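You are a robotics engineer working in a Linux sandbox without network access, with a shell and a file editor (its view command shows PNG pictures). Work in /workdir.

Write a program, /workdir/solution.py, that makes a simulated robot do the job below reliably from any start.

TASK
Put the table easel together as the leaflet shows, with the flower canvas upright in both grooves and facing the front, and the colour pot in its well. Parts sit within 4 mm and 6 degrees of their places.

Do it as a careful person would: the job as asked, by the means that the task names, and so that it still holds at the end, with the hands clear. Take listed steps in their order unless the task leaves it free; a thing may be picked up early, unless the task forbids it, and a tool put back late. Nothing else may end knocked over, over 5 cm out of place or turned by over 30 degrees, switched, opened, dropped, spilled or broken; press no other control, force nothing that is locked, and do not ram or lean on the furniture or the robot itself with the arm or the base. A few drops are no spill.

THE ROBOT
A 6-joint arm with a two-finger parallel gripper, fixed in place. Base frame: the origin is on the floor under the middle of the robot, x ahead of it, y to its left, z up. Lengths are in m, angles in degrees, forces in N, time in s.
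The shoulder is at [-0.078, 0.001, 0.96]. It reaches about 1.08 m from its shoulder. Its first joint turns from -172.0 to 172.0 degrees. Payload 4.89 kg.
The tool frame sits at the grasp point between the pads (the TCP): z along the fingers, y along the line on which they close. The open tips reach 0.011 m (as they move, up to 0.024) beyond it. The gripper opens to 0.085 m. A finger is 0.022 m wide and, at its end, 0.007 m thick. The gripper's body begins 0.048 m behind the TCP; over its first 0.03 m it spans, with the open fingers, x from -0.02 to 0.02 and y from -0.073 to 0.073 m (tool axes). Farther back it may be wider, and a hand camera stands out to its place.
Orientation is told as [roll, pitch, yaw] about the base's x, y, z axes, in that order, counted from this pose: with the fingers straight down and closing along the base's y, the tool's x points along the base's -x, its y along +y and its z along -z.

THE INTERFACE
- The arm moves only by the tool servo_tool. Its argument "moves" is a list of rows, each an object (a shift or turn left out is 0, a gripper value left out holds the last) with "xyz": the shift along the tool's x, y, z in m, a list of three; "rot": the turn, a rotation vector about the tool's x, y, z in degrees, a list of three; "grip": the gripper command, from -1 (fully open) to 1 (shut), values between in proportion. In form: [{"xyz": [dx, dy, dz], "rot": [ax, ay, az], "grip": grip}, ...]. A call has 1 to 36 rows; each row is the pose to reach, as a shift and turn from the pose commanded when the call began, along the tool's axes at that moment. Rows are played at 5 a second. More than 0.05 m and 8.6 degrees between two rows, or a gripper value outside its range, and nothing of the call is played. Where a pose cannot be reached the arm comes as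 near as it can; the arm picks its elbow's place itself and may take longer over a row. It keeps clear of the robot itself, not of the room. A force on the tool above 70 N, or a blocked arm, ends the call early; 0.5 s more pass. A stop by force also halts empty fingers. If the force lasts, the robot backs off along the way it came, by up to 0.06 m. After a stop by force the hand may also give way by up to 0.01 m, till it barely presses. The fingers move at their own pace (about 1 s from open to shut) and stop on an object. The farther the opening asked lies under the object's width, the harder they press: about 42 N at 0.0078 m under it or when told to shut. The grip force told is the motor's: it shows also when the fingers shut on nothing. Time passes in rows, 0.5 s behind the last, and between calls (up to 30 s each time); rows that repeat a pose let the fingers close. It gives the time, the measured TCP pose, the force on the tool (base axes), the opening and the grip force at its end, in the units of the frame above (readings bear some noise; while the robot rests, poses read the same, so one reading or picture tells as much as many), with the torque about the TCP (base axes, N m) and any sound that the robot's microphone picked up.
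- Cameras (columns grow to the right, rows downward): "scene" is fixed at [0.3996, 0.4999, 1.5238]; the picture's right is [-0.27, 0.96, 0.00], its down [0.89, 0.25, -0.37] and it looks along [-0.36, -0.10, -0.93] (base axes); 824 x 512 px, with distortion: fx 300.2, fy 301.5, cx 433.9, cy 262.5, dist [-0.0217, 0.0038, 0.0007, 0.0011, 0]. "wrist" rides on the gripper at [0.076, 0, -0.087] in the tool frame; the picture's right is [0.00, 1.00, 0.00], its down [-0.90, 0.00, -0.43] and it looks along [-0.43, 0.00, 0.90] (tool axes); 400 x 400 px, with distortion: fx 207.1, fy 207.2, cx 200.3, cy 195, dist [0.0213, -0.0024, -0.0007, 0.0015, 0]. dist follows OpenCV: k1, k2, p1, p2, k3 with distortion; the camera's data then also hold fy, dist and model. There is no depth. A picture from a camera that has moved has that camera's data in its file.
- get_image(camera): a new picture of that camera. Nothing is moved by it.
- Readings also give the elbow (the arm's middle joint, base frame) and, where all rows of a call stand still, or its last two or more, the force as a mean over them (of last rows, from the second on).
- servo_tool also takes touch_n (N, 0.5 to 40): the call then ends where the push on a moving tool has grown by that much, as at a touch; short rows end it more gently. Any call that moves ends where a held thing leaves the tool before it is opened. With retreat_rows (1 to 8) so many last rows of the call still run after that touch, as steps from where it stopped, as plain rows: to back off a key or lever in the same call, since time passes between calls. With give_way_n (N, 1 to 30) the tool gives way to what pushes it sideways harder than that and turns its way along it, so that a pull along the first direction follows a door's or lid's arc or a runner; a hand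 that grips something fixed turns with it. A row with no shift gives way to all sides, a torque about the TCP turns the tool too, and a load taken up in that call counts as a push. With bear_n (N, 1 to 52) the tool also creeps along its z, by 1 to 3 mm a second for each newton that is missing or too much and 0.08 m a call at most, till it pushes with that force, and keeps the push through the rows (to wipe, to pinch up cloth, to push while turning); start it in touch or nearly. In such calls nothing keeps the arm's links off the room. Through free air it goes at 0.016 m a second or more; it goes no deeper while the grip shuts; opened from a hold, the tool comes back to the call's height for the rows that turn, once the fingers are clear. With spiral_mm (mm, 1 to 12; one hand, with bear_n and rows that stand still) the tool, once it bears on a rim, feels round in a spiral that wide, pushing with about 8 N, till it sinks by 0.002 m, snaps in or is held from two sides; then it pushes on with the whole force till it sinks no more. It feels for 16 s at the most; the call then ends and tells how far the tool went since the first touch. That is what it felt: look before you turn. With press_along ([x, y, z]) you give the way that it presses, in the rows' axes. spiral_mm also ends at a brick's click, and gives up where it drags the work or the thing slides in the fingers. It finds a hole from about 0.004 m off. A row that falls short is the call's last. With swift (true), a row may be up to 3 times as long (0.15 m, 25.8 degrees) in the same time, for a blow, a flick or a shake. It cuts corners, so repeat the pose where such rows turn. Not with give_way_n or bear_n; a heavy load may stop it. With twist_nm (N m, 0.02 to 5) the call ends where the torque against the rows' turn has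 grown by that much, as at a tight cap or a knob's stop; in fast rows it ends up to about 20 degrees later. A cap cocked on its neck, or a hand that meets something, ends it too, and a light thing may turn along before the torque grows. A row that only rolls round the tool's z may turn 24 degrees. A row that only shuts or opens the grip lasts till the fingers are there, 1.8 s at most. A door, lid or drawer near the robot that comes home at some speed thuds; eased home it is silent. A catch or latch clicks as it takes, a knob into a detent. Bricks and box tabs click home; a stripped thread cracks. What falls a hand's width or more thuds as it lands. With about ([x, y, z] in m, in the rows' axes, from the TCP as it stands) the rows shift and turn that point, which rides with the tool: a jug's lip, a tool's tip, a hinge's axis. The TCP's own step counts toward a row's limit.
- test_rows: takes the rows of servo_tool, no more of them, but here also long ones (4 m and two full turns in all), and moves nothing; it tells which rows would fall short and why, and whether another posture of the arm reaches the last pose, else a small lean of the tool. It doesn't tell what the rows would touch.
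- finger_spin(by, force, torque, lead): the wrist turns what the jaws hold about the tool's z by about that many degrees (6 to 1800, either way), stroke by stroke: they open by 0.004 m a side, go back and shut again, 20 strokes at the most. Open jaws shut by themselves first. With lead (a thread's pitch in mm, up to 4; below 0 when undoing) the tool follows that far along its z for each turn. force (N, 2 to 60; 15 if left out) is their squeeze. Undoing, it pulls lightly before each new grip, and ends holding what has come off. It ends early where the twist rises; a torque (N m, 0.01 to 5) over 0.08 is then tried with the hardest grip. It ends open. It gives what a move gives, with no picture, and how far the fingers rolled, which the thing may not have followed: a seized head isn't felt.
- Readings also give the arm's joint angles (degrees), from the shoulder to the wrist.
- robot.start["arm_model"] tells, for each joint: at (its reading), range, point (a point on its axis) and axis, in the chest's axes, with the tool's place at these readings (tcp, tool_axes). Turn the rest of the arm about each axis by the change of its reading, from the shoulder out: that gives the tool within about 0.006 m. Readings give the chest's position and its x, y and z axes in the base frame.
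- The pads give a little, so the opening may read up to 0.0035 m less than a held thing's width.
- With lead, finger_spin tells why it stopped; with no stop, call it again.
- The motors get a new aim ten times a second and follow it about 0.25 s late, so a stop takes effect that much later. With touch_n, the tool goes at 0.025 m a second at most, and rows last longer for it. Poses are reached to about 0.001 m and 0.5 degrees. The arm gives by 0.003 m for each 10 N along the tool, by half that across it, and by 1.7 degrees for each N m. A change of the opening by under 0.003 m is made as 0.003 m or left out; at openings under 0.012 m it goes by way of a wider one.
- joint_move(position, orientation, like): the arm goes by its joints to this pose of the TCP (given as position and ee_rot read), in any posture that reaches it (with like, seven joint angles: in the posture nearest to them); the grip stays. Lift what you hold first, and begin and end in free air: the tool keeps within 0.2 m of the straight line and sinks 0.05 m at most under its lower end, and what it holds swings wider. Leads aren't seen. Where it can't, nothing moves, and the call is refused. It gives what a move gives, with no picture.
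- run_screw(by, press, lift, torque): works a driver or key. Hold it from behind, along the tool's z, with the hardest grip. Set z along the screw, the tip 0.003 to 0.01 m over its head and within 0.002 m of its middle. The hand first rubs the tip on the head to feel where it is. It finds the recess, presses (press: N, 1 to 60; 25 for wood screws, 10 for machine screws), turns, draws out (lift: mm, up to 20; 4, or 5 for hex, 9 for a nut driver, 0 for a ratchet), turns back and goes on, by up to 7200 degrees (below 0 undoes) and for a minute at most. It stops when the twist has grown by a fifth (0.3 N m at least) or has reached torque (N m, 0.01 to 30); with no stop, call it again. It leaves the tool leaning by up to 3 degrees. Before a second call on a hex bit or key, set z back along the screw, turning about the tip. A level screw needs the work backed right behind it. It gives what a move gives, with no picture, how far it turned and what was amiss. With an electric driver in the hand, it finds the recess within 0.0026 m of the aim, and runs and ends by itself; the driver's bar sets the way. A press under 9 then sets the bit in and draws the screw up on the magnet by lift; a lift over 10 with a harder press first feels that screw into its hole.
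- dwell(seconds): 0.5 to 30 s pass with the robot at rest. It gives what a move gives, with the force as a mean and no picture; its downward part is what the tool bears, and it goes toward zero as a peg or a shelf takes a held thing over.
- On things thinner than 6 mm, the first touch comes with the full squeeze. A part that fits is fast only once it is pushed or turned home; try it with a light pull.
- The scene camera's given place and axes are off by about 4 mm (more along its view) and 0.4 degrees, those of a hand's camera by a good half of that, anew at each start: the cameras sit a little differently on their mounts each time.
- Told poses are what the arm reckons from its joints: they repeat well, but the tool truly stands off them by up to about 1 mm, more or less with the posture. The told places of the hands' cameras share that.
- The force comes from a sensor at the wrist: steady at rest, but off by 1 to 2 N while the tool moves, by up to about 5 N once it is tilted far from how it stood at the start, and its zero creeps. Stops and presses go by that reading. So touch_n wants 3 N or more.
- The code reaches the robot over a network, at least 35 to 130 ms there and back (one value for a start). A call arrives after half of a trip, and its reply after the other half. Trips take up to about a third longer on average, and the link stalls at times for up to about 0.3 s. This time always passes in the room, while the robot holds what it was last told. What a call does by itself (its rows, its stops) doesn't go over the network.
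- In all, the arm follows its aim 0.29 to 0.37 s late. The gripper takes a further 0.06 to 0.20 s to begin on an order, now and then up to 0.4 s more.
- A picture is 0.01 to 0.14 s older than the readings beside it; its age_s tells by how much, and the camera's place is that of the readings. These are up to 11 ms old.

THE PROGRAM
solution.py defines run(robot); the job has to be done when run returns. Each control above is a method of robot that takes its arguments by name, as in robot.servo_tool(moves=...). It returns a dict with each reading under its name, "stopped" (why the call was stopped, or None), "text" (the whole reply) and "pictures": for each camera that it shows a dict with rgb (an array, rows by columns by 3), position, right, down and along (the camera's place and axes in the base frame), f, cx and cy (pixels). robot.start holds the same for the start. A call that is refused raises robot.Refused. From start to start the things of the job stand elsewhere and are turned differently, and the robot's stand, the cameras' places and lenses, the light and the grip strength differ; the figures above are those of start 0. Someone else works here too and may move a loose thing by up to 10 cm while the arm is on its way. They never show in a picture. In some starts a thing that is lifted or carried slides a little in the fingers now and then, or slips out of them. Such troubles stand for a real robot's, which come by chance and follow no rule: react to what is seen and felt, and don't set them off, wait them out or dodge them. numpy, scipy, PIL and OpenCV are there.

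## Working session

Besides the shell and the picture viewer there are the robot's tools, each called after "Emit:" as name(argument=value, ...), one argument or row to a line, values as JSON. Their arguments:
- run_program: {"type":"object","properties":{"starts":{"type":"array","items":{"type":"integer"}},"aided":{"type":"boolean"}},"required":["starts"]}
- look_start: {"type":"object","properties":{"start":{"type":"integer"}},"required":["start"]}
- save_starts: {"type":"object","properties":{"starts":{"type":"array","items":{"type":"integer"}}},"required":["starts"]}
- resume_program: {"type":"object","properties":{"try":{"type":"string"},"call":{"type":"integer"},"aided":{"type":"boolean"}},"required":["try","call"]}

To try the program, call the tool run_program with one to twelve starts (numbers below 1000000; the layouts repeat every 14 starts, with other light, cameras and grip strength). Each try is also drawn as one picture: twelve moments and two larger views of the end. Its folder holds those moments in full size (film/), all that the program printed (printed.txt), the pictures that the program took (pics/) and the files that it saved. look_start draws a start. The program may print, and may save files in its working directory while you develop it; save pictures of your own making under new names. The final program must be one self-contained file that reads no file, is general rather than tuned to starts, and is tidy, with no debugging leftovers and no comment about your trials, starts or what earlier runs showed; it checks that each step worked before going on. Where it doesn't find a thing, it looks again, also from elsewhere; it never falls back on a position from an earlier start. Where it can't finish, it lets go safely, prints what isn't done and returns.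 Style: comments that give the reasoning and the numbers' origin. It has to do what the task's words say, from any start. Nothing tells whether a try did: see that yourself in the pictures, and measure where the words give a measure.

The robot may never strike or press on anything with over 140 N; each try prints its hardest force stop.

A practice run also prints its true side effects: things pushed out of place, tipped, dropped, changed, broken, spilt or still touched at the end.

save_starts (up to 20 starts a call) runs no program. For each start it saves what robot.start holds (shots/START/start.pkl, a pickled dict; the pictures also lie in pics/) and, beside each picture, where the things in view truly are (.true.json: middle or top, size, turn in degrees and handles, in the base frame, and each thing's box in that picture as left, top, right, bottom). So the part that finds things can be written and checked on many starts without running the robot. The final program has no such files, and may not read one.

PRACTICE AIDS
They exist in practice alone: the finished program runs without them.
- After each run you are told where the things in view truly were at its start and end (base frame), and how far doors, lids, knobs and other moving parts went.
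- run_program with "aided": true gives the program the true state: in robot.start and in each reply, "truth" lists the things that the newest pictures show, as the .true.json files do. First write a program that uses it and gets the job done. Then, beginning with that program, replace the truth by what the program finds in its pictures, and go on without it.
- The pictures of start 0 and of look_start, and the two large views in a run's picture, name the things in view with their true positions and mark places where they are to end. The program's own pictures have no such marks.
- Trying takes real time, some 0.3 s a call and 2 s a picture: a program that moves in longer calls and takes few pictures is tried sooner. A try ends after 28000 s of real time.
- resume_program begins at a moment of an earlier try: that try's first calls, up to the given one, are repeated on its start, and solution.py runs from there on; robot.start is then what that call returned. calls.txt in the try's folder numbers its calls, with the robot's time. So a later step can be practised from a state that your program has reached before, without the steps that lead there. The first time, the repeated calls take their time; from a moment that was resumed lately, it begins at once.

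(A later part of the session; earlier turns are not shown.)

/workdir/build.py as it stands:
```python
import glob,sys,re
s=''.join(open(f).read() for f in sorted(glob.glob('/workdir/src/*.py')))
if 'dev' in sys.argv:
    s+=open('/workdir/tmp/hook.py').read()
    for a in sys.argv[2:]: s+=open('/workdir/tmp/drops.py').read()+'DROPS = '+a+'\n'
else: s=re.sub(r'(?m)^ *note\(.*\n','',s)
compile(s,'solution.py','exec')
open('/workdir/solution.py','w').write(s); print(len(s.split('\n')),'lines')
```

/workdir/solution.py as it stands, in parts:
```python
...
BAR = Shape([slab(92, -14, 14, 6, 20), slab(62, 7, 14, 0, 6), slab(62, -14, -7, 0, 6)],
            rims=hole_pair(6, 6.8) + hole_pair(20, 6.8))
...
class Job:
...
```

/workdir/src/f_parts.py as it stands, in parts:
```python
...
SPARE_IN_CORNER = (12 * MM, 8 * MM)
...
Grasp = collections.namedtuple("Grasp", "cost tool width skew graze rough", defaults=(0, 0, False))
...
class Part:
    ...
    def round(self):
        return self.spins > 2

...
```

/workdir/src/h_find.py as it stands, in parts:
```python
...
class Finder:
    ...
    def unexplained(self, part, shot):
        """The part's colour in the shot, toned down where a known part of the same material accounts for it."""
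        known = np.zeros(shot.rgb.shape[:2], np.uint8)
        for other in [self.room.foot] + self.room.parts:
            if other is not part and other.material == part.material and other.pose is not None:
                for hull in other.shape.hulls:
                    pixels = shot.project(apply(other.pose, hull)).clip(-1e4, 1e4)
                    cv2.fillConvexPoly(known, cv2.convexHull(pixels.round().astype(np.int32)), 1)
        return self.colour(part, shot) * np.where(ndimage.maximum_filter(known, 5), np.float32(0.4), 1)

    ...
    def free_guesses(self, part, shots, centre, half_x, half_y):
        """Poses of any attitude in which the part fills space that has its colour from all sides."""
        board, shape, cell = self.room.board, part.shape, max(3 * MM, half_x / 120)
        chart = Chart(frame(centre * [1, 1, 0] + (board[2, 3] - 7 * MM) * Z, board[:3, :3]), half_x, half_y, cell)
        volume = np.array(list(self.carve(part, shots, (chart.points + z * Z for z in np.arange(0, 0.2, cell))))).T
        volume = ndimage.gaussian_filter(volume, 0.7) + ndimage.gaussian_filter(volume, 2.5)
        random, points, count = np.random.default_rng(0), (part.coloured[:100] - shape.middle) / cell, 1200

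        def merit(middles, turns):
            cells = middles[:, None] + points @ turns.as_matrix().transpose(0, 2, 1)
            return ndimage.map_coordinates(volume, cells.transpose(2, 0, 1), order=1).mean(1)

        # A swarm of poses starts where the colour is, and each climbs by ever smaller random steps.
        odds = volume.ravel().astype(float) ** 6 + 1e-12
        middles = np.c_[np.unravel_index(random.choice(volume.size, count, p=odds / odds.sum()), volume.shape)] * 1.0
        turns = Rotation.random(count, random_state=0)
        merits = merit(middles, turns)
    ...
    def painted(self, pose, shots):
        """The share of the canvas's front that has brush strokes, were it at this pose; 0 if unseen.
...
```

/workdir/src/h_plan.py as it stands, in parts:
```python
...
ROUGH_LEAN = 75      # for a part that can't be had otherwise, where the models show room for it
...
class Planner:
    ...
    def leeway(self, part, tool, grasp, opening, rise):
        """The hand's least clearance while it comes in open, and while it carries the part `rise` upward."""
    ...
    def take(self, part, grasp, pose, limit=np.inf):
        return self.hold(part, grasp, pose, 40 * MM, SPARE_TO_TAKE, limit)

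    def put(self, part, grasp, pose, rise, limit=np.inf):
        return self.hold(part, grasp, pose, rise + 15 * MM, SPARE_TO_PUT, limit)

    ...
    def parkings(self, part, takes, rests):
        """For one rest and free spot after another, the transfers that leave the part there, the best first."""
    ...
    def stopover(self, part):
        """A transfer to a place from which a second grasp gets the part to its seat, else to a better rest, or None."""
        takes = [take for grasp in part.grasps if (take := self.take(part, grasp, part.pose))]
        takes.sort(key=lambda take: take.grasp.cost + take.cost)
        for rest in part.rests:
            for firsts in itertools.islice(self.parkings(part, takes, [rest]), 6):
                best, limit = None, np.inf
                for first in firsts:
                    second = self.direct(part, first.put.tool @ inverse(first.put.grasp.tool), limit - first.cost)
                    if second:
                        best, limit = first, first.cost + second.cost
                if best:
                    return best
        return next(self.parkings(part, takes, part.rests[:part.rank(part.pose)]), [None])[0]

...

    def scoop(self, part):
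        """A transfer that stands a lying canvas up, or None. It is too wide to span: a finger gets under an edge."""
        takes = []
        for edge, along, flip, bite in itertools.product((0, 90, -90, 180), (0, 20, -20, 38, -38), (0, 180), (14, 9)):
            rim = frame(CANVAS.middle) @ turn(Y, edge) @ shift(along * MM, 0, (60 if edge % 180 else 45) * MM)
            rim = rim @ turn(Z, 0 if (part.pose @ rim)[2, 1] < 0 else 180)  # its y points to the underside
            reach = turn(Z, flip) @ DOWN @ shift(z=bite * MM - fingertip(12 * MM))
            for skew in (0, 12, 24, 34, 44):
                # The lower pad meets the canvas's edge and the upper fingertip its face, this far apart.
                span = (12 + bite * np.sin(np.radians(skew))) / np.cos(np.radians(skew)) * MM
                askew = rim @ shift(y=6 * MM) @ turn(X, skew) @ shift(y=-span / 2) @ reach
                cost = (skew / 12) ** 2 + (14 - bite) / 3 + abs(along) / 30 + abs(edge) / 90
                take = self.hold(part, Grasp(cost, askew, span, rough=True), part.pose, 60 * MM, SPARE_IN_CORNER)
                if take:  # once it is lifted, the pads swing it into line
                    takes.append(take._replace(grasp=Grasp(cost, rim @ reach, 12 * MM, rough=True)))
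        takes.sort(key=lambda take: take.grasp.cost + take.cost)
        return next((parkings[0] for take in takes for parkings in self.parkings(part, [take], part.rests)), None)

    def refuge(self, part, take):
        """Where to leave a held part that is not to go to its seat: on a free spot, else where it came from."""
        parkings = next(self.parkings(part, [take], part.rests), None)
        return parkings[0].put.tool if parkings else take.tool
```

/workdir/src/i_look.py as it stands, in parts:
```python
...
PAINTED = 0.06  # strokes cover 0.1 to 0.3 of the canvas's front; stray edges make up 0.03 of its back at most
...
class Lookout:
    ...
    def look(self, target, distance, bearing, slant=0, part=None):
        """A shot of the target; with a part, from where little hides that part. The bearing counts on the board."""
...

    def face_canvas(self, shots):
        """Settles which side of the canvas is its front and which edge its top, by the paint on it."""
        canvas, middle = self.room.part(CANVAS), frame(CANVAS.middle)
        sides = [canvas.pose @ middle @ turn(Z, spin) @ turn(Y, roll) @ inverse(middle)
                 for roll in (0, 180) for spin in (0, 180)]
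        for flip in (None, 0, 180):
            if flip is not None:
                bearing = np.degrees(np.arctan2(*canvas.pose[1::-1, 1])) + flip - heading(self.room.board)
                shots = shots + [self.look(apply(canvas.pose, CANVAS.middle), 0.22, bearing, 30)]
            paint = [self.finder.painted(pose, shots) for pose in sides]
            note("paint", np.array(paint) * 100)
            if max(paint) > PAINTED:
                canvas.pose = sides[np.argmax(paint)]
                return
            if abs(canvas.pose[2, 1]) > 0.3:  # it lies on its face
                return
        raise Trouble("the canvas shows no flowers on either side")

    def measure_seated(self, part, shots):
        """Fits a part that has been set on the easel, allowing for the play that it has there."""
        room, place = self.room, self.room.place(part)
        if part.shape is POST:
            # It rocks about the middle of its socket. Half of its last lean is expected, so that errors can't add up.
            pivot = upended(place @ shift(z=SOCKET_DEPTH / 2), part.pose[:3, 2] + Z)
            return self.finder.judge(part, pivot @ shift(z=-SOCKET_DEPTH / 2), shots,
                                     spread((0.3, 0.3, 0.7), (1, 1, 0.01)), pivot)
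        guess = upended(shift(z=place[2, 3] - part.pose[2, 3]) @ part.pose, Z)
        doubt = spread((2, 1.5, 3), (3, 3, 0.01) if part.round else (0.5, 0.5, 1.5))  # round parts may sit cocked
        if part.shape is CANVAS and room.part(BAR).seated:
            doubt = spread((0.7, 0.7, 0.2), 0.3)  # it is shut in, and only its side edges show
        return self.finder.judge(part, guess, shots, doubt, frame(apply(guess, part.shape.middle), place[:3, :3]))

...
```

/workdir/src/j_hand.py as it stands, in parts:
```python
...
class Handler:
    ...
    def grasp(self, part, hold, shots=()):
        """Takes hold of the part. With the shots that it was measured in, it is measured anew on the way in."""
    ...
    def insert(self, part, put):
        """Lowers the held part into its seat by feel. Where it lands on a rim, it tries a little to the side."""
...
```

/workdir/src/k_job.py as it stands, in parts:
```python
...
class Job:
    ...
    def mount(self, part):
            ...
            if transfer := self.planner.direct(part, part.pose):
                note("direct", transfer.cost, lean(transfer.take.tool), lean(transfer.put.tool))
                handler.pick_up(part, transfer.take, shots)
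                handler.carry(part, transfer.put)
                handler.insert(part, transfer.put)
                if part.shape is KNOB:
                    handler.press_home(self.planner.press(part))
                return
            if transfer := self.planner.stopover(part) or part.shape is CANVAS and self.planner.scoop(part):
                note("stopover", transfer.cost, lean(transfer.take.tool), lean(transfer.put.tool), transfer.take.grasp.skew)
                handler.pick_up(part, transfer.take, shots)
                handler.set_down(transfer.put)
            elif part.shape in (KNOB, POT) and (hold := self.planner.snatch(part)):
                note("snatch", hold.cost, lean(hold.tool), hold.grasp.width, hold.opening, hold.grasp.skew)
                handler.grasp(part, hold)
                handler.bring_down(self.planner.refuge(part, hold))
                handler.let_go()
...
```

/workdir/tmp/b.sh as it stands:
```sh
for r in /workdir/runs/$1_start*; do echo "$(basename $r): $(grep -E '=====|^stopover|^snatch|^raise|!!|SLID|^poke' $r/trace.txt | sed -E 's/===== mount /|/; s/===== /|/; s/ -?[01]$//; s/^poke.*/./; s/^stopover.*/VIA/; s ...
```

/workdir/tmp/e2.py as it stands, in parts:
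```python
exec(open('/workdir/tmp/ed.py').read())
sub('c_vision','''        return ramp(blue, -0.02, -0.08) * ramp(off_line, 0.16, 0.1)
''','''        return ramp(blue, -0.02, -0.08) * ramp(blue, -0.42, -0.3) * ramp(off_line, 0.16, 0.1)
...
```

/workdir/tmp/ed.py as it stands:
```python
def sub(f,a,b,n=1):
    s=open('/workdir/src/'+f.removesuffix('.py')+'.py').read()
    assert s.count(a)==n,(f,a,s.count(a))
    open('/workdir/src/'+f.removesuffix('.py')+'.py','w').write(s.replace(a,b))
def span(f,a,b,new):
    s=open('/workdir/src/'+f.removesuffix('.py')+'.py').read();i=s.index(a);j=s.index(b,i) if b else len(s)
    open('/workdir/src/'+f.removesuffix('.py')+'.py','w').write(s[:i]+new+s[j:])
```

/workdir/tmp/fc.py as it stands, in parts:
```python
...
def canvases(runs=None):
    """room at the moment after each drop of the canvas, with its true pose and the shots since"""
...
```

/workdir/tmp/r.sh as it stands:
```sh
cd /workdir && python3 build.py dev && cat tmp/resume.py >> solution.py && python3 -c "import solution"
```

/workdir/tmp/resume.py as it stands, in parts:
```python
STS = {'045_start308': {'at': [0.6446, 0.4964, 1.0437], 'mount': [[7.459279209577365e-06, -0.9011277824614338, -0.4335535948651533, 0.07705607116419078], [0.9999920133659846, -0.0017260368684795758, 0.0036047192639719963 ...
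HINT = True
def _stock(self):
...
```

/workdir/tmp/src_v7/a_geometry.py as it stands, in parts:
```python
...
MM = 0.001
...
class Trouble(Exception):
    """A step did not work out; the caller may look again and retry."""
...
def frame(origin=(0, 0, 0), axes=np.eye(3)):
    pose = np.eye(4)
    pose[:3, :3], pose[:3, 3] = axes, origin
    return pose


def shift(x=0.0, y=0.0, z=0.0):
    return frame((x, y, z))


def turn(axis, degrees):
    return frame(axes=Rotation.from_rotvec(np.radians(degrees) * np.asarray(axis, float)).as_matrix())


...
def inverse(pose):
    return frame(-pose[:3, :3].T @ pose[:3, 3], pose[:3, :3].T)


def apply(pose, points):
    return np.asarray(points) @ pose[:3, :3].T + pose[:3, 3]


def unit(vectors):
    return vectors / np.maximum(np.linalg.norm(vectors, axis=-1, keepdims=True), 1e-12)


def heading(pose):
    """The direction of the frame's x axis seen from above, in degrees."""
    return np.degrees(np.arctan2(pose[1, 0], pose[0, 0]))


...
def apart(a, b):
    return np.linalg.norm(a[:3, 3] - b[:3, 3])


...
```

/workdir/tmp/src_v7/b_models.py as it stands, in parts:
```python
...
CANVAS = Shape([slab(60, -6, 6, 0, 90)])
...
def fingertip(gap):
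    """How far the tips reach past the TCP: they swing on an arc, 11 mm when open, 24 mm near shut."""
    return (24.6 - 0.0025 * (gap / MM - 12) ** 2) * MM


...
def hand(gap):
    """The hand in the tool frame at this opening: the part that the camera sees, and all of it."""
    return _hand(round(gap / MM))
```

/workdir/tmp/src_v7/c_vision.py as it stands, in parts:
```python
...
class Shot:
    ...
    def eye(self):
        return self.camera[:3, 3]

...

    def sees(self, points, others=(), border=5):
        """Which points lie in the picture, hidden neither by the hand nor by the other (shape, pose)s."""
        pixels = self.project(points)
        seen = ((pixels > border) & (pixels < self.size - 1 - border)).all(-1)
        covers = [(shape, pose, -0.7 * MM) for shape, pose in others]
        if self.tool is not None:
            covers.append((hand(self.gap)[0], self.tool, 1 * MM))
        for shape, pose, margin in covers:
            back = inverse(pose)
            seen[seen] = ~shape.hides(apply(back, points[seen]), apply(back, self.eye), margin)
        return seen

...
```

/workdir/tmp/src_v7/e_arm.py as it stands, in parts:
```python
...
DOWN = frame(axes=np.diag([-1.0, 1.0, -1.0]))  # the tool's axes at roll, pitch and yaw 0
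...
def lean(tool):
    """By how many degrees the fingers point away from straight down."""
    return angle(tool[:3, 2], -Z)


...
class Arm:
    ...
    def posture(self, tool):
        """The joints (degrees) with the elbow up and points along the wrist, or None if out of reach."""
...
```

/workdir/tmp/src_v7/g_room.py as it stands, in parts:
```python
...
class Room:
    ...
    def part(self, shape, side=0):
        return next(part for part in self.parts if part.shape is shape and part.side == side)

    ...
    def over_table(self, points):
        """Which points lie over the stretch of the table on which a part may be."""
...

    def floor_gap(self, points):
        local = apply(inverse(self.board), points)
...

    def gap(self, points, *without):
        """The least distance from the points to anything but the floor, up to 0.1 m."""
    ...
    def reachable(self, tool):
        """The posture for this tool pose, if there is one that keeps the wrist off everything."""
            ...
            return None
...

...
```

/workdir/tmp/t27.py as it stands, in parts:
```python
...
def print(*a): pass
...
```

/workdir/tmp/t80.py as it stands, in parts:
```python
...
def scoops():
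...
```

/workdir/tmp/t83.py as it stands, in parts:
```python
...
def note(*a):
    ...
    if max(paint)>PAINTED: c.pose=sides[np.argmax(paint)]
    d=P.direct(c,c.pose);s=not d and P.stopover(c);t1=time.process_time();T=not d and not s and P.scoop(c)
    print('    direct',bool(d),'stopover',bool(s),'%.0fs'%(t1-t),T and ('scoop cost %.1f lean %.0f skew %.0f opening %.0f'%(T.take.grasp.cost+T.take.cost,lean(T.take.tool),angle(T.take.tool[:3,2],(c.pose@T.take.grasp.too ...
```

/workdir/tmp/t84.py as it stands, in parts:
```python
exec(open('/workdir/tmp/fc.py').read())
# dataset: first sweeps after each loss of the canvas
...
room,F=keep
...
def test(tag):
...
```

```bash
cd /workdir && cat > tmp/e52.py <<'EOF'
import sys;sys.path.insert(0,'/workdir/tmp')
from ed import *
sub('c_vision','''    def sees(self, points''','''    def ground(self, height):
        """For each pixel, the point that it shows of the level plane at this height."""
        pixels = np.dstack(np.meshgrid(*map(np.arange, self.size)))
        rays = np.dstack([(pixels - self.centre) / self.focal, np.ones(pixels.shape[:2])]) @ self.camera[:3, :3].T
        return self.eye + rays * (height - self.eye[2]) / np.minimum(rays[..., 2:], -1e-3)

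    def sees(self, points''')
sub('h_find','''        """The part's colour in the shot, toned down where a known part of the same material accounts for it."""
        known = np.zeros(shot.rgb.shape[:2], np.uint8)
''','''        """The part's colour in the shot, toned down where something else of that colour accounts for it."""
        known = np.zeros(shot.rgb.shape[:2], np.uint8)
        if part.shape is CANVAS:  # the tub, the leaflet and the floor are as white
            known |= ~self.room.over_table(shot.ground(self.room.board[2, 3]))
''')
sub('h_find','''        def merit(middles, turns):
            cells = middles[:, None] + points @ turns.as_matrix().transpose(0, 2, 1)
            return ndimage.map_coordinates(volume, cells.transpose(2, 0, 1), order=1).mean(1)
''','''        eyes = (apply(inverse(chart.pose), [shot.eye for shot in shots]) - chart.local[0, 0]) / cell

        def merit(middles, turns):
            cells = middles[:, None] + points @ turns.as_matrix().transpose(0, 2, 1)
            filled = ndimage.map_coordinates(volume, cells.transpose(2, 0, 1), order=1).mean(1)
            if shape is not CANVAS:
                return filled
            # A thin plate fits into that space in many ways. The true one also covers the colour in the pictures.
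            facing = np.abs((unit(eyes[:, None] - middles) * turns.apply(Y)).sum(2)).mean(0)
            return 1 + (filled - 1) * (0.15 + facing)
''')
sub('h_find','''cell, 1200

        eyes''','''cell, 1200
        eyes''')
sub('h_plan','''    def put(self, part''','''    def takes(self, part, pose):
        """All the holds that get the part up from this pose, the best first."""
        takes = (self.take(part, grasp, pose) for grasp in part.grasps)
        return sorted(filter(None, takes), key=lambda take: take.grasp.cost + take.cost)

    def put(self, part''')
sub('h_plan','''        takes = [take for grasp in part.grasps if (take := self.take(part, grasp, part.pose))]
        takes.sort(key=lambda take: take.grasp.cost + take.cost)
''','''        takes = self.takes(part, part.pose)
''')
span('h_plan','    def scoop','    def refuge','''    def scoops(self, part):
        """Holds with one finger under an edge of the canvas, which is too wide to be spanned."""
        for edge, along, flip in itertools.product((0, 90, -90, 180), (0, 20, -20, 38, -38), (0, 180)):
            rim = frame(CANVAS.middle) @ turn(Y, edge) @ shift(along * MM, 0, (60 if edge % 180 else 45) * MM)
            rim = rim @ turn(Z, 0 if (part.pose @ rim)[2, 1] < 0 else 180)  # its y points to the underside
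            for bite, skew in itertools.product((24, 15, 10, 6), (0, 12, 24, 34, 44)):
                reach = turn(Z, flip) @ DOWN @ shift(z=bite * MM - fingertip(12 * MM))
                # The lower pad meets the canvas's edge and the upper fingertip its face, this far apart.
                span = (12 + bite * np.sin(np.radians(skew))) / np.cos(np.radians(skew)) * MM
                askew = rim @ shift(y=6 * MM) @ turn(X, skew) @ shift(y=-span / 2) @ reach
                cost = (skew / 12) ** 2 + 70 / bite + abs(along) / 30 + abs(edge) / 90
                hold = self.hold(part, Grasp(cost, askew, span, rough=True), part.pose, 60 * MM, SPARE_IN_CORNER)
                if hold:  # once the canvas is lifted, the pads swing it into line
                    yield hold._replace(grasp=Grasp(cost, rim @ reach, 12 * MM, rough=True))

    def stand_up(self, part):
        """A transfer that stands a fallen canvas on an edge, where there is room to turn it upright, or None."""
        takes = sorted(self.scoops(part), key=lambda take: take.grasp.cost + take.cost)
        options = (option for take in takes for spot in self.parkings(part, [take], part.rests) for option in spot[:5])
        return max(itertools.islice(options, 30), default=None,
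                   key=lambda option: len(self.takes(part, option.put.tool @ inverse(option.put.grasp.tool))))

''')
sub('k_job','self.planner.scoop(part)','self.planner.stand_up(part)')
span('i_look','    def face_canvas','    def measure_seated','''    def face_canvas(self, shots):
        """Settles which side of the canvas is its front and which edge its top, by the paint on it."""
        canvas, middle = self.room.part(CANVAS), frame(CANVAS.middle)
        sides = [canvas.pose @ middle @ turn(Z, spin) @ turn(Y, roll) @ inverse(middle)
                 for roll in (0, 180) for spin in (0, 180)]
        lying = abs(canvas.pose[2, 1]) > 0.3
        bearing = np.degrees(np.arctan2(*canvas.pose[1::-1, 1])) - heading(self.room.board)
        for flip in (None, 0, 180):
            if flip is not None:
                shots = shots + [self.look(apply(canvas.pose, CANVAS.middle), 0.22, bearing + flip, 30)]
            paint = [self.finder.painted(pose, shots) for pose in sides]
            note("paint", np.array(paint) * 100)
            second, best = sorted(paint)[-2:]
            if lying or best > max(PAINTED, 1.25 * second):  # seen squarely, upright scores 1.5 times upside down
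                break
        if best > PAINTED:
            canvas.pose = sides[np.argmax(paint)]
        elif not lying:
            raise Trouble("the canvas shows no flowers on either side")

''')
EOF
python3 tmp/e52.py && sed -i 's/P.scoop(c)/P.stand_up(c)/' tmp/t83.py && (python3 - > tmp/o0.txt 2>&1 <<'EOF' &
__name__='x'
exec(open('/workdir/tmp/t84.py').read());test('src')
EOF
) ; python3 tmp/t83.py | cut -c1-220; sleep 60; cat tmp/o0.txt
```

```text
045_start308 [0.26 0.   0.15 0.  ] []
    direct False stopover False 0s None 2s
045_start309 [0.   0.09 0.   0.07] []
    direct True stopover False 0s False 0s
045_start310 [0.16 0.   0.1  0.  ] []
    direct False stopover False 0s ('scoop cost 31.6 lean 47 skew 44 opening 38', array([74.6,  0. , 65. ]), 'put lean', np.float64(0.05282408893511958)) 14s
045_start311 [0. 0. 0. 0.] []
    direct False stopover False 0s ('scoop cost 26.8 lean 59 skew 34 opening 37', array([69.6,  0. ,  7. ]), 'put lean', np.float64(0.07247406240796711)) 23s
045_start312 [0. 0. 0. 0.] []
    direct False stopover False 0s ('scoop cost 25.2 lean 36 skew 44 opening 52', array([60.6,  0. , 83. ]), 'put lean', np.float64(0.07448451137861194)) 27s
045_start313 [0.   0.16 0.   0.28] []
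    direct False stopover False 0s ('scoop cost 17.4 lean 44 skew 24 opening 36', array([60.6,  0. , 65. ]), 'put lean', np.float64(0.0162056936056424)) 31s
045_start314 [0.   0.12 0.   0.21] []
    direct False stopover False 0s None 1s
045_start315 [0.   0.27 0.   0.16] []
    direct False stopover False 0s ('scoop cost 30.9 lean 66 skew 24 opening 28', array([78.6,  0. , 45. ]), 'put lean', np.float64(0.029215227386308426)) 25s
045_start316 [0. 0. 0. 0.] []
    direct False stopover False 0s None 1s
045_start321 [0.1  0.   0.22 0.  ] []
    direct False stopover False 0s ('scoop cost 26.6 lean 62 skew 34 opening 43', array([-60.6,   0. ,  25. ]), 'put lean', np.float64(0.01674900903142401)) 29s
[14, 15, 16] [0.589, 0.499, 0.809] 90
[141, 142, 143] [0.35, 0.472, 0.775] 90
src 308:0.78/1 309:0.91/0 310:0.76/1 311:0.91/0 312:0.87/0 313:0.80/0 314:0.73/1 315:0.74/1 316:0.83/1 321:0.74/1 176:0.90/2 101:0.74/3 148s
```

```bash
cd /workdir && cat > tmp/t87.py <<'EOF'
exec(open('/workdir/tmp/fc.py').read())
for run,room,c,F,pose,after,call in canvases(['308','314','316']):
    c.pose=pose;P=Planner(room);rows=[]
    def hold(part,grasp,pose,rise,spare,*a):
        tool=pose@grasp.tool
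        if lean(tool)<ROUGH_LEAN:
            pts=apply(tool,hand(grasp.width+8*MM)[1].skin)
            rows.append((min(room.floor_gap(pts),room.gap(pts,part))*1000,room.floor_gap(pts)*1000,lean(tool),bool(room.arm.posture(tool)),bool(room.reachable(tool)),P.leeway(part,tool,grasp,grasp.width+8*MM,.06)*1000,grasp.width*1000,*(grasp.tool[:3,3]*1000)))
    P.hold=hold;list(P.scoops(c));print(run,len(rows))
    print(np.array(sorted(rows,reverse=True)[:10],float).round(1))
EOF
python3 tmp/t87.py
```

```text
045_start308 480
[[ 22.1  24.1  26.    0.    0.    0.   22.5   0.  -15.   95.6]
 [ 21.5  25.   26.    0.    0.    0.   22.5  20.  -15.   95.6]
 [ 21.5  22.4  35.9   0.    0.    0.   18.5   0.  -12.1 100.2]
 [ 20.8  20.8  26.    0.    0.    0.   26.3   0.  -13.6  91.4]
 [ 20.7  21.4  45.9   0.    0.    0.   15.8   0.   -8.8 103.8]
 [ 20.7  21.4  45.9   0.    0.    0.   15.8   0.   -8.8 103.8]
 [ 20.5  23.3  35.9   0.    0.    0.   18.5  20.  -12.1 100.2]
 [ 19.5  19.5  35.9   0.    0.    0.   21.2   0.  -11.   96.2]
 [ 19.   22.3  45.9   0.    0.    0.   15.8  20.   -8.8 103.8]
 [ 19.   22.3  45.9   0.    0.    0.   15.8  20.   -8.8 103.8]]
045_start314 440
[[ -0.4  18.   61.9   1.    0.    0.   22.5 -65.6  15.   45. ]
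 [ -1.5  16.6  61.9   1.    0.    0.   26.3 -61.4  13.6  45. ]
 [ -2.9   8.2  67.6   1.    0.    0.   18.5 -70.2  12.1  45. ]
 [ -3.5  14.5  61.9   1.    0.    0.   31.2 -56.1  11.9  45. ]
 [ -3.9   7.3  67.6   1.    0.    0.   21.2 -66.2  11.   45. ]
 [ -5.1   6.2  67.6   1.    0.    0.   24.6 -61.1   9.6  45. ]
 [ -5.7  10.9  61.9   1.    0.    0.   39.9 -46.6   8.8  45. ]
 [ -6.4  -3.9  61.9   1.    0.    0.   39.9 -46.6   8.8  65. ]
 [ -6.6  32.8  61.9   1.    0.    0.   22.5 -65.6  15.   25. ]
 [ -6.7  -6.7  67.6   1.    0.    0.   18.5 -70.2  12.1  65. ]]
045_start316 480
[[ -3.7  -3.7  46.    0.    0.    0.   22.5  38.   15.   95.6]
 [ -3.7  -3.7  46.    0.    0.    0.   22.5  20.   15.   95.6]
 [ -3.7  -3.7  46.    0.    0.    0.   22.5   0.   15.   95.6]
 [ -3.7  -3.7  46.    0.    0.    0.   22.5   0.   15.   95.6]
 [ -3.8  -3.8  46.    0.    0.    0.   22.5 -20.   15.   95.6]
 [ -3.8  -3.8  46.    0.    0.    0.   22.5 -20.   15.   95.6]
 [ -3.8  -3.8  46.    0.    0.    0.   22.5 -38.   15.   95.6]
 [ -3.8  -3.8  46.    0.    0.    0.   22.5 -38.   15.   95.6]
 [ -3.8  -3.8  46.    1.    1.    0.   22.5 -65.6  15.   83. ]
 [ -3.8  -3.8  46.    1.    1.    0.   22.5 -65.6  15.   83. ]]
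```

```bash
cd /workdir && sed -i 's/^HINT = True/HINT = False/' tmp/resume.py tmp/mkres.py && sed -i 's/itertools.islice(options, 30)/itertools.islice(options, 20)/' src/h_plan.py && bash tmp/r.sh
```

```text
2215 lines
```

Emit:
resume_program(
  try="045_start312",
  call=116,
  aided=true,
)

```text
start 312: the program ran to its end; ended at 569 s after 105 calls; force stops 0; side effects: none; picture: runs/053_start312/film.png
truly, at the start (base frame, m): easel post middle [0.355, 0.627, 0.834], turned 0.0 degrees; post knob middle [0.159, 0.649, 0.754], turned 74.0 degrees; easel post middle [0.285, 0.627, 0.834], turned 0.0 degrees; post knob middle [0.327, 0.521, 0.763], turned 151.0 degrees; easel ledge middle [0.345, 0.443, 0.759], turned 0.0 degrees; flower canvas middle [0.785, 0.602, 0.794], turned -90.0 degrees; clamp bar middle [0.798, 0.447, 0.759], turned -33.0 degrees; sealed colour pot middle [0.545, 0.447, 0.769], turned 0.0 degrees
truly, at the end (base frame, m): easel post middle [0.617, 0.596, 0.84], turned -12.0 degrees; post knob middle [0.159, 0.649, 0.754], turned 74.0 degrees; easel post middle [0.473, 0.597, 0.84], turned -15.0 degrees; post knob middle [0.327, 0.521, 0.763], turned 151.0 degrees; easel ledge middle [0.546, 0.572, 0.795], turned 0.0 degrees; flower canvas middle [0.546, 0.596, 0.844], turned 0.0 degrees; clamp bar middle [0.797, 0.443, 0.759], turned -30.0 degrees; sealed colour pot middle [0.545, 0.447, 0.769], turned 0.0 degrees; easel foot middle [0.545, 0.589, 0.767], turned 0.0 degrees; easel work board middle [0.545, 0.537, 0.759], turned 0.0 degrees; painting shirt middle [0.486, 0.885, 0.776], its own corners (two of the hem, then the upper outer ends) [[0.49, 0.806, 0.745], [0.482, 0.878, 0.745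], [0.584, 0.934, 0.745], [0.409, 0.83, 0.745]], the middle of its top edge [0.509, 0.969, 0.749], 21% lying open; washing tub middle [0.495, 0.882, 0.782], turned 0.0 degrees
truly, parts that move: white kit box right front ear turns from 90 (shut) to 0 (open) degrees: -0 at the start, -0 to -0 on the way, -0 at the end; white kit box right back ear turns from 90 (shut) to 0 (open) degrees: 0 at the start, 0 to 0 on the way, 0 at the end; white kit box right lid wing turns from 90 (shut) to 0 (open) degrees: 0 at the start, 0 to 0 on the way, 0 at the end
Trouble: the canvas is no longer where it was.
```

Emit:
resume_program(
  try="045_start315",
  call=116,
  aided=true,
)

```text
start 315: the program ran to its end; ended at 523 s after 84 calls; force stops 0; side effects: none; picture: runs/054_start315/film.png
truly, at the start (base frame, m): easel post middle [0.305, 0.577, 0.834], turned 0.0 degrees; post knob middle [0.171, 0.406, 0.763], turned -36.0 degrees; easel post middle [0.235, 0.577, 0.834], turned 0.0 degrees; post knob middle [0.294, 0.54, 0.763], turned -15.0 degrees; easel ledge middle [0.295, 0.393, 0.759], turned 0.0 degrees; flower canvas middle [0.735, 0.552, 0.794], turned -90.0 degrees; clamp bar middle [0.749, 0.395, 0.759], turned 35.0 degrees; sealed colour pot middle [0.499, 0.379, 0.769], turned 16.0 degrees
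truly, at the end (base frame, m): easel post middle [0.567, 0.546, 0.84], turned -12.0 degrees; post knob middle [0.171, 0.406, 0.763], turned -36.0 degrees; easel post middle [0.423, 0.547, 0.84], turned -15.0 degrees; post knob middle [0.294, 0.54, 0.763], turned -15.0 degrees; easel ledge middle [0.495, 0.523, 0.795], turned 0.0 degrees; flower canvas middle [0.495, 0.547, 0.844], turned 0.0 degrees; clamp bar middle [0.749, 0.395, 0.759], turned 35.0 degrees; sealed colour pot middle [0.499, 0.379, 0.769], turned 16.0 degrees; easel foot middle [0.495, 0.539, 0.767], turned 0.0 degrees; easel work board middle [0.495, 0.487, 0.759], turned 0.0 degrees
```

Emit:
resume_program(
  try="045_start321",
  call=116,
  aided=true,
)

```text
start 321: the program ran to its end; ended at 503 s after 84 calls; force stops 0; side effects: none; picture: runs/055_start321/film.png
truly, at the start (base frame, m): easel post middle [0.482, 0.617, 0.834], turned -45.0 degrees; post knob middle [0.313, 0.708, 0.754], turned -163.0 degrees; easel post middle [0.433, 0.666, 0.834], turned -45.0 degrees; post knob middle [0.578, 0.646, 0.754], turned -173.0 degrees; easel ledge middle [0.36, 0.464, 0.759], turned 124.0 degrees; flower canvas middle [0.769, 0.295, 0.794], turned -135.0 degrees; clamp bar middle [0.864, 0.27, 0.759], turned 53.0 degrees; sealed colour pot middle [0.489, 0.355, 0.769], turned -45.0 degrees
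truly, at the end (base frame, m): easel post middle [0.545, 0.511, 0.84], turned -56.0 degrees; post knob middle [0.313, 0.708, 0.754], turned -163.0 degrees; easel post middle [0.646, 0.41, 0.84], turned -56.0 degrees; easel ledge middle [0.579, 0.444, 0.795], turned -45.0 degrees; flower canvas middle [0.596, 0.461, 0.844], turned -45.0 degrees; clamp bar middle [0.864, 0.27, 0.759], turned 53.0 degrees; sealed colour pot middle [0.489, 0.355, 0.769], turned -45.0 degrees; easel foot middle [0.59, 0.456, 0.767], turned -45.0 degrees; easel work board middle [0.553, 0.419, 0.759], turned -45.0 degrees
truly, parts that move: white kit box right back ear turns from 90 (shut) to 0 (open) degrees: 0 at the start, 0 to 0 on the way, 0 at the end
```

```bash
cd /workdir && for n in 053 054 055; do bash tmp/b.sh $n; grep -h "^paint\|^truth2\|^stopover\|^direct" runs/${n}*/trace.txt | cut -c1-110; done
```

```text
053_start312: |_m canvasVIASLID0.13[-0.4 -0.2 0.1 0.1 -1.7 0.8]VIA!the canvas is no longer where it was.|_m canvasVIA.|_m clamp bar
paint [0. 0. 0. 0.]
stopover 25.25728978180696 35.45394873509596 0.07448451137861194 0
truth2 at [740.6 546.3 826. ] tilt 85.5 yaw -73.9 ERR [ 1.6  1.3 -1. ] true tilt 90 yaw -64.0
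truth2 at [446.7 447.9 835.6] tilt 88.6 yaw 174.5 ERR [ 3.7 -0.1 -2.4] true tilt 84 yaw -2.0
paint [ 9.9  0.  12.3  0. ]
paint [18.2  0.  26.6  0. ]
stopover 6.589251673346031 45.04557987760789 45.00958572982844 0
paint [13.6  0.  11.   0. ]
paint [26.4  0.  18.6  0. ]
stopover 7.980159218989483 44.96966531458128 45.00958572982844 0
truth2 at [433.7 448.  809.2] tilt 90.0 yaw -80.8 ERR [ 0.7 -0.   0.2] true tilt 90 yaw -89.0
paint [18.8  0.  11.9  0. ]
direct 0.09824958342432154 0.11347866423059444 0.07458811110838322
truth2 at [394.9 446.9 794.5] tilt 0.1 yaw 30.1 ERR [-0.1 -0.1  0.5] true tilt 0 yaw 30.0
054_start315: |_m canvasVIAVIASLID0.23[-0.3 0.1 4.1 -0.4 1.7 -0.4].|_m clamp bar
paint [19.  0. 29.  0.]
stopover 29.083091010462052 55.805146610113276 0.029215227386308426 0
truth2 at [403.  348.8 797.9] tilt 90.5 yaw -92.9 ERR [-1.  -2.2 -3.1] true tilt 90 yaw -94.0
paint [0. 0. 0. 0.]
paint [18.4  0.  26.3  0. ]
stopover 7.404484589170814 45.119292095608934 45.02768189482701 0
truth2 at [349.6 401.6 809.2] tilt 90.2 yaw -11.6 ERR [0.6 0.6 0.2] true tilt 90 yaw 60.0
truth2 at [244.9 397.2 817. ] tilt 1.8 yaw 30.3 ERR [ 0.9  0.2 -1. ] true tilt 2 yaw 30.0
paint [22.7  0.  13.6  0. ]
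direct 0.09178585319509587 0.04792522596102682 0.029215227386308426
truth2 at [245.7 396.8 794.3] tilt 0.4 yaw 29.1 ERR [0.7 0.8 0.3] true tilt 0 yaw 29.0
055_start321: |_m canvasVIASLID0.10[-0.8 -0. 1.8 -0.2 -0.2 0.6]VIA.|_m clamp bar
paint [16.5  0.  25.4  0. ]
stopover 26.03496476204963 61.35561333233986 0.01674900903142401 0
truth2 at [491.2 442.1 827.9] tilt 118.3 yaw 106.8 ERR [-0.8  1.1 -1.1] true tilt 118 yaw 108.0
truth2 at [419.4 426.3 834.7] tilt 89.8 yaw 110.3 ERR [ 0.4  1.3 -3.3] true tilt 89 yaw 81.0
paint [10.3  0.   9.   0. ]
paint [22.3  0.  15.4  0. ]
stopover 6.649880668413564 44.890769536147594 45.002178611880765 0
truth2 at [418.6 424.7 808.2] tilt 89.4 yaw 77.1 ERR [ 0.6 -0.3 -0.8] true tilt 90 yaw 164.0
paint [17.6  0.   9.5  0. ]
direct 0.38064723366892095 0.10275393900904607 0.01674900903142401
truth2 at [418.4 425.2 794.2] tilt 0.2 yaw -15.1 ERR [ 0.4 -0.8  0.2] true tilt 0 yaw -15.0
```

```bash
cd /workdir && n=$(grep -n "no longer where" runs/053_start312/trace.txt | cut -d: -f1); sed -n "$((n-12)),$((n+1))p" runs/053_start312/trace.txt | cut -c1-200; cat > tmp/stop.py <<'EOF'


_mount = Job.mount
def _m(self, part):
    if part.shape is BAR: raise SystemExit
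    return _mount(self, part)
Job.mount = _m
_run3 = run
def run(robot):
    with contextlib.suppress(SystemExit): _run3(robot)
EOF
python3 build.py dev '{"canvas":1}' && cat tmp/stop.py >> solution.py && python3 -c "import solution"
```

```text
paint [18.2  0.  26.6  0. ]
stopover 6.589251673346031 45.04557987760789 45.00958572982844 0
   #41 servo t=417.4 n=1 grip p=[0.4314, 0.4083, 0.9328] r=[-0.2, -30.2, 90.1] F=[-0.3, 0.3, -0.1] gap=0.0385  
   #42 servo t=423.1 n=24  p=[0.3577, 0.4487, 0.856] r=[0.0, -45.0, -0.1] F=[-0.6, -0.1, 0.4] gap=0.0385  
   #43 picture 17
judge canvas [96.7] [61.] at [433.8 447.7 809.2] tilt 90.0 yaw 119.2 ERR [ 0.8 -0.3  0.2] true tilt 90 yaw 97.0
judge canvas [89.6 90.9 94.6 89.4 96.7] [99.7 99.9 87.5 99.9 60.9] at [433.5 447.8 809.3] tilt 90.1 yaw 132.9 ERR [ 0.5 -0.2  0.3] true tilt 90 yaw 97.0
judge canvas [91.1 90.6 94.6 89.5 96.7] [99.7 99.9 87.5 99.9 61. ] at [433.5 447.8 809.3] tilt 90.1 yaw 144.0 ERR [ 0.5 -0.2  0.3] true tilt 90 yaw 97.0
   #44 servo t=424.6 n=2  p=[0.3577, 0.4487, 0.856] r=[0.0, -45.0, -0.1] F=[-0.7, -0.3, 0.1] gap=0.0385  
   #45 servo t=428.2 n=14 {'touch_n': 5} p=[0.397, 0.448, 0.8161] r=[0.1, -45.0, -0.2] F=[-0.2, -0.5, -0.4] gap=0.0385  
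   #46 picture 18
judge canvas [90.1] [24.3] at [433.9 447.7 809. ] tilt 90.2 yaw -156.4 ERR [ 0.9 -0.3  0. ] true tilt 90 yaw 97.0
!! Trouble: the canvas is no longer where it was.
   #47 servo t=431.2 n=11 {'touch_n': 15} p=[0.3581, 0.4481, 0.8549] r=[0.0, -45.0, -0.1] F=[-0.2, -0.5, 0.2] gap=0.0385  
2251 lines
```

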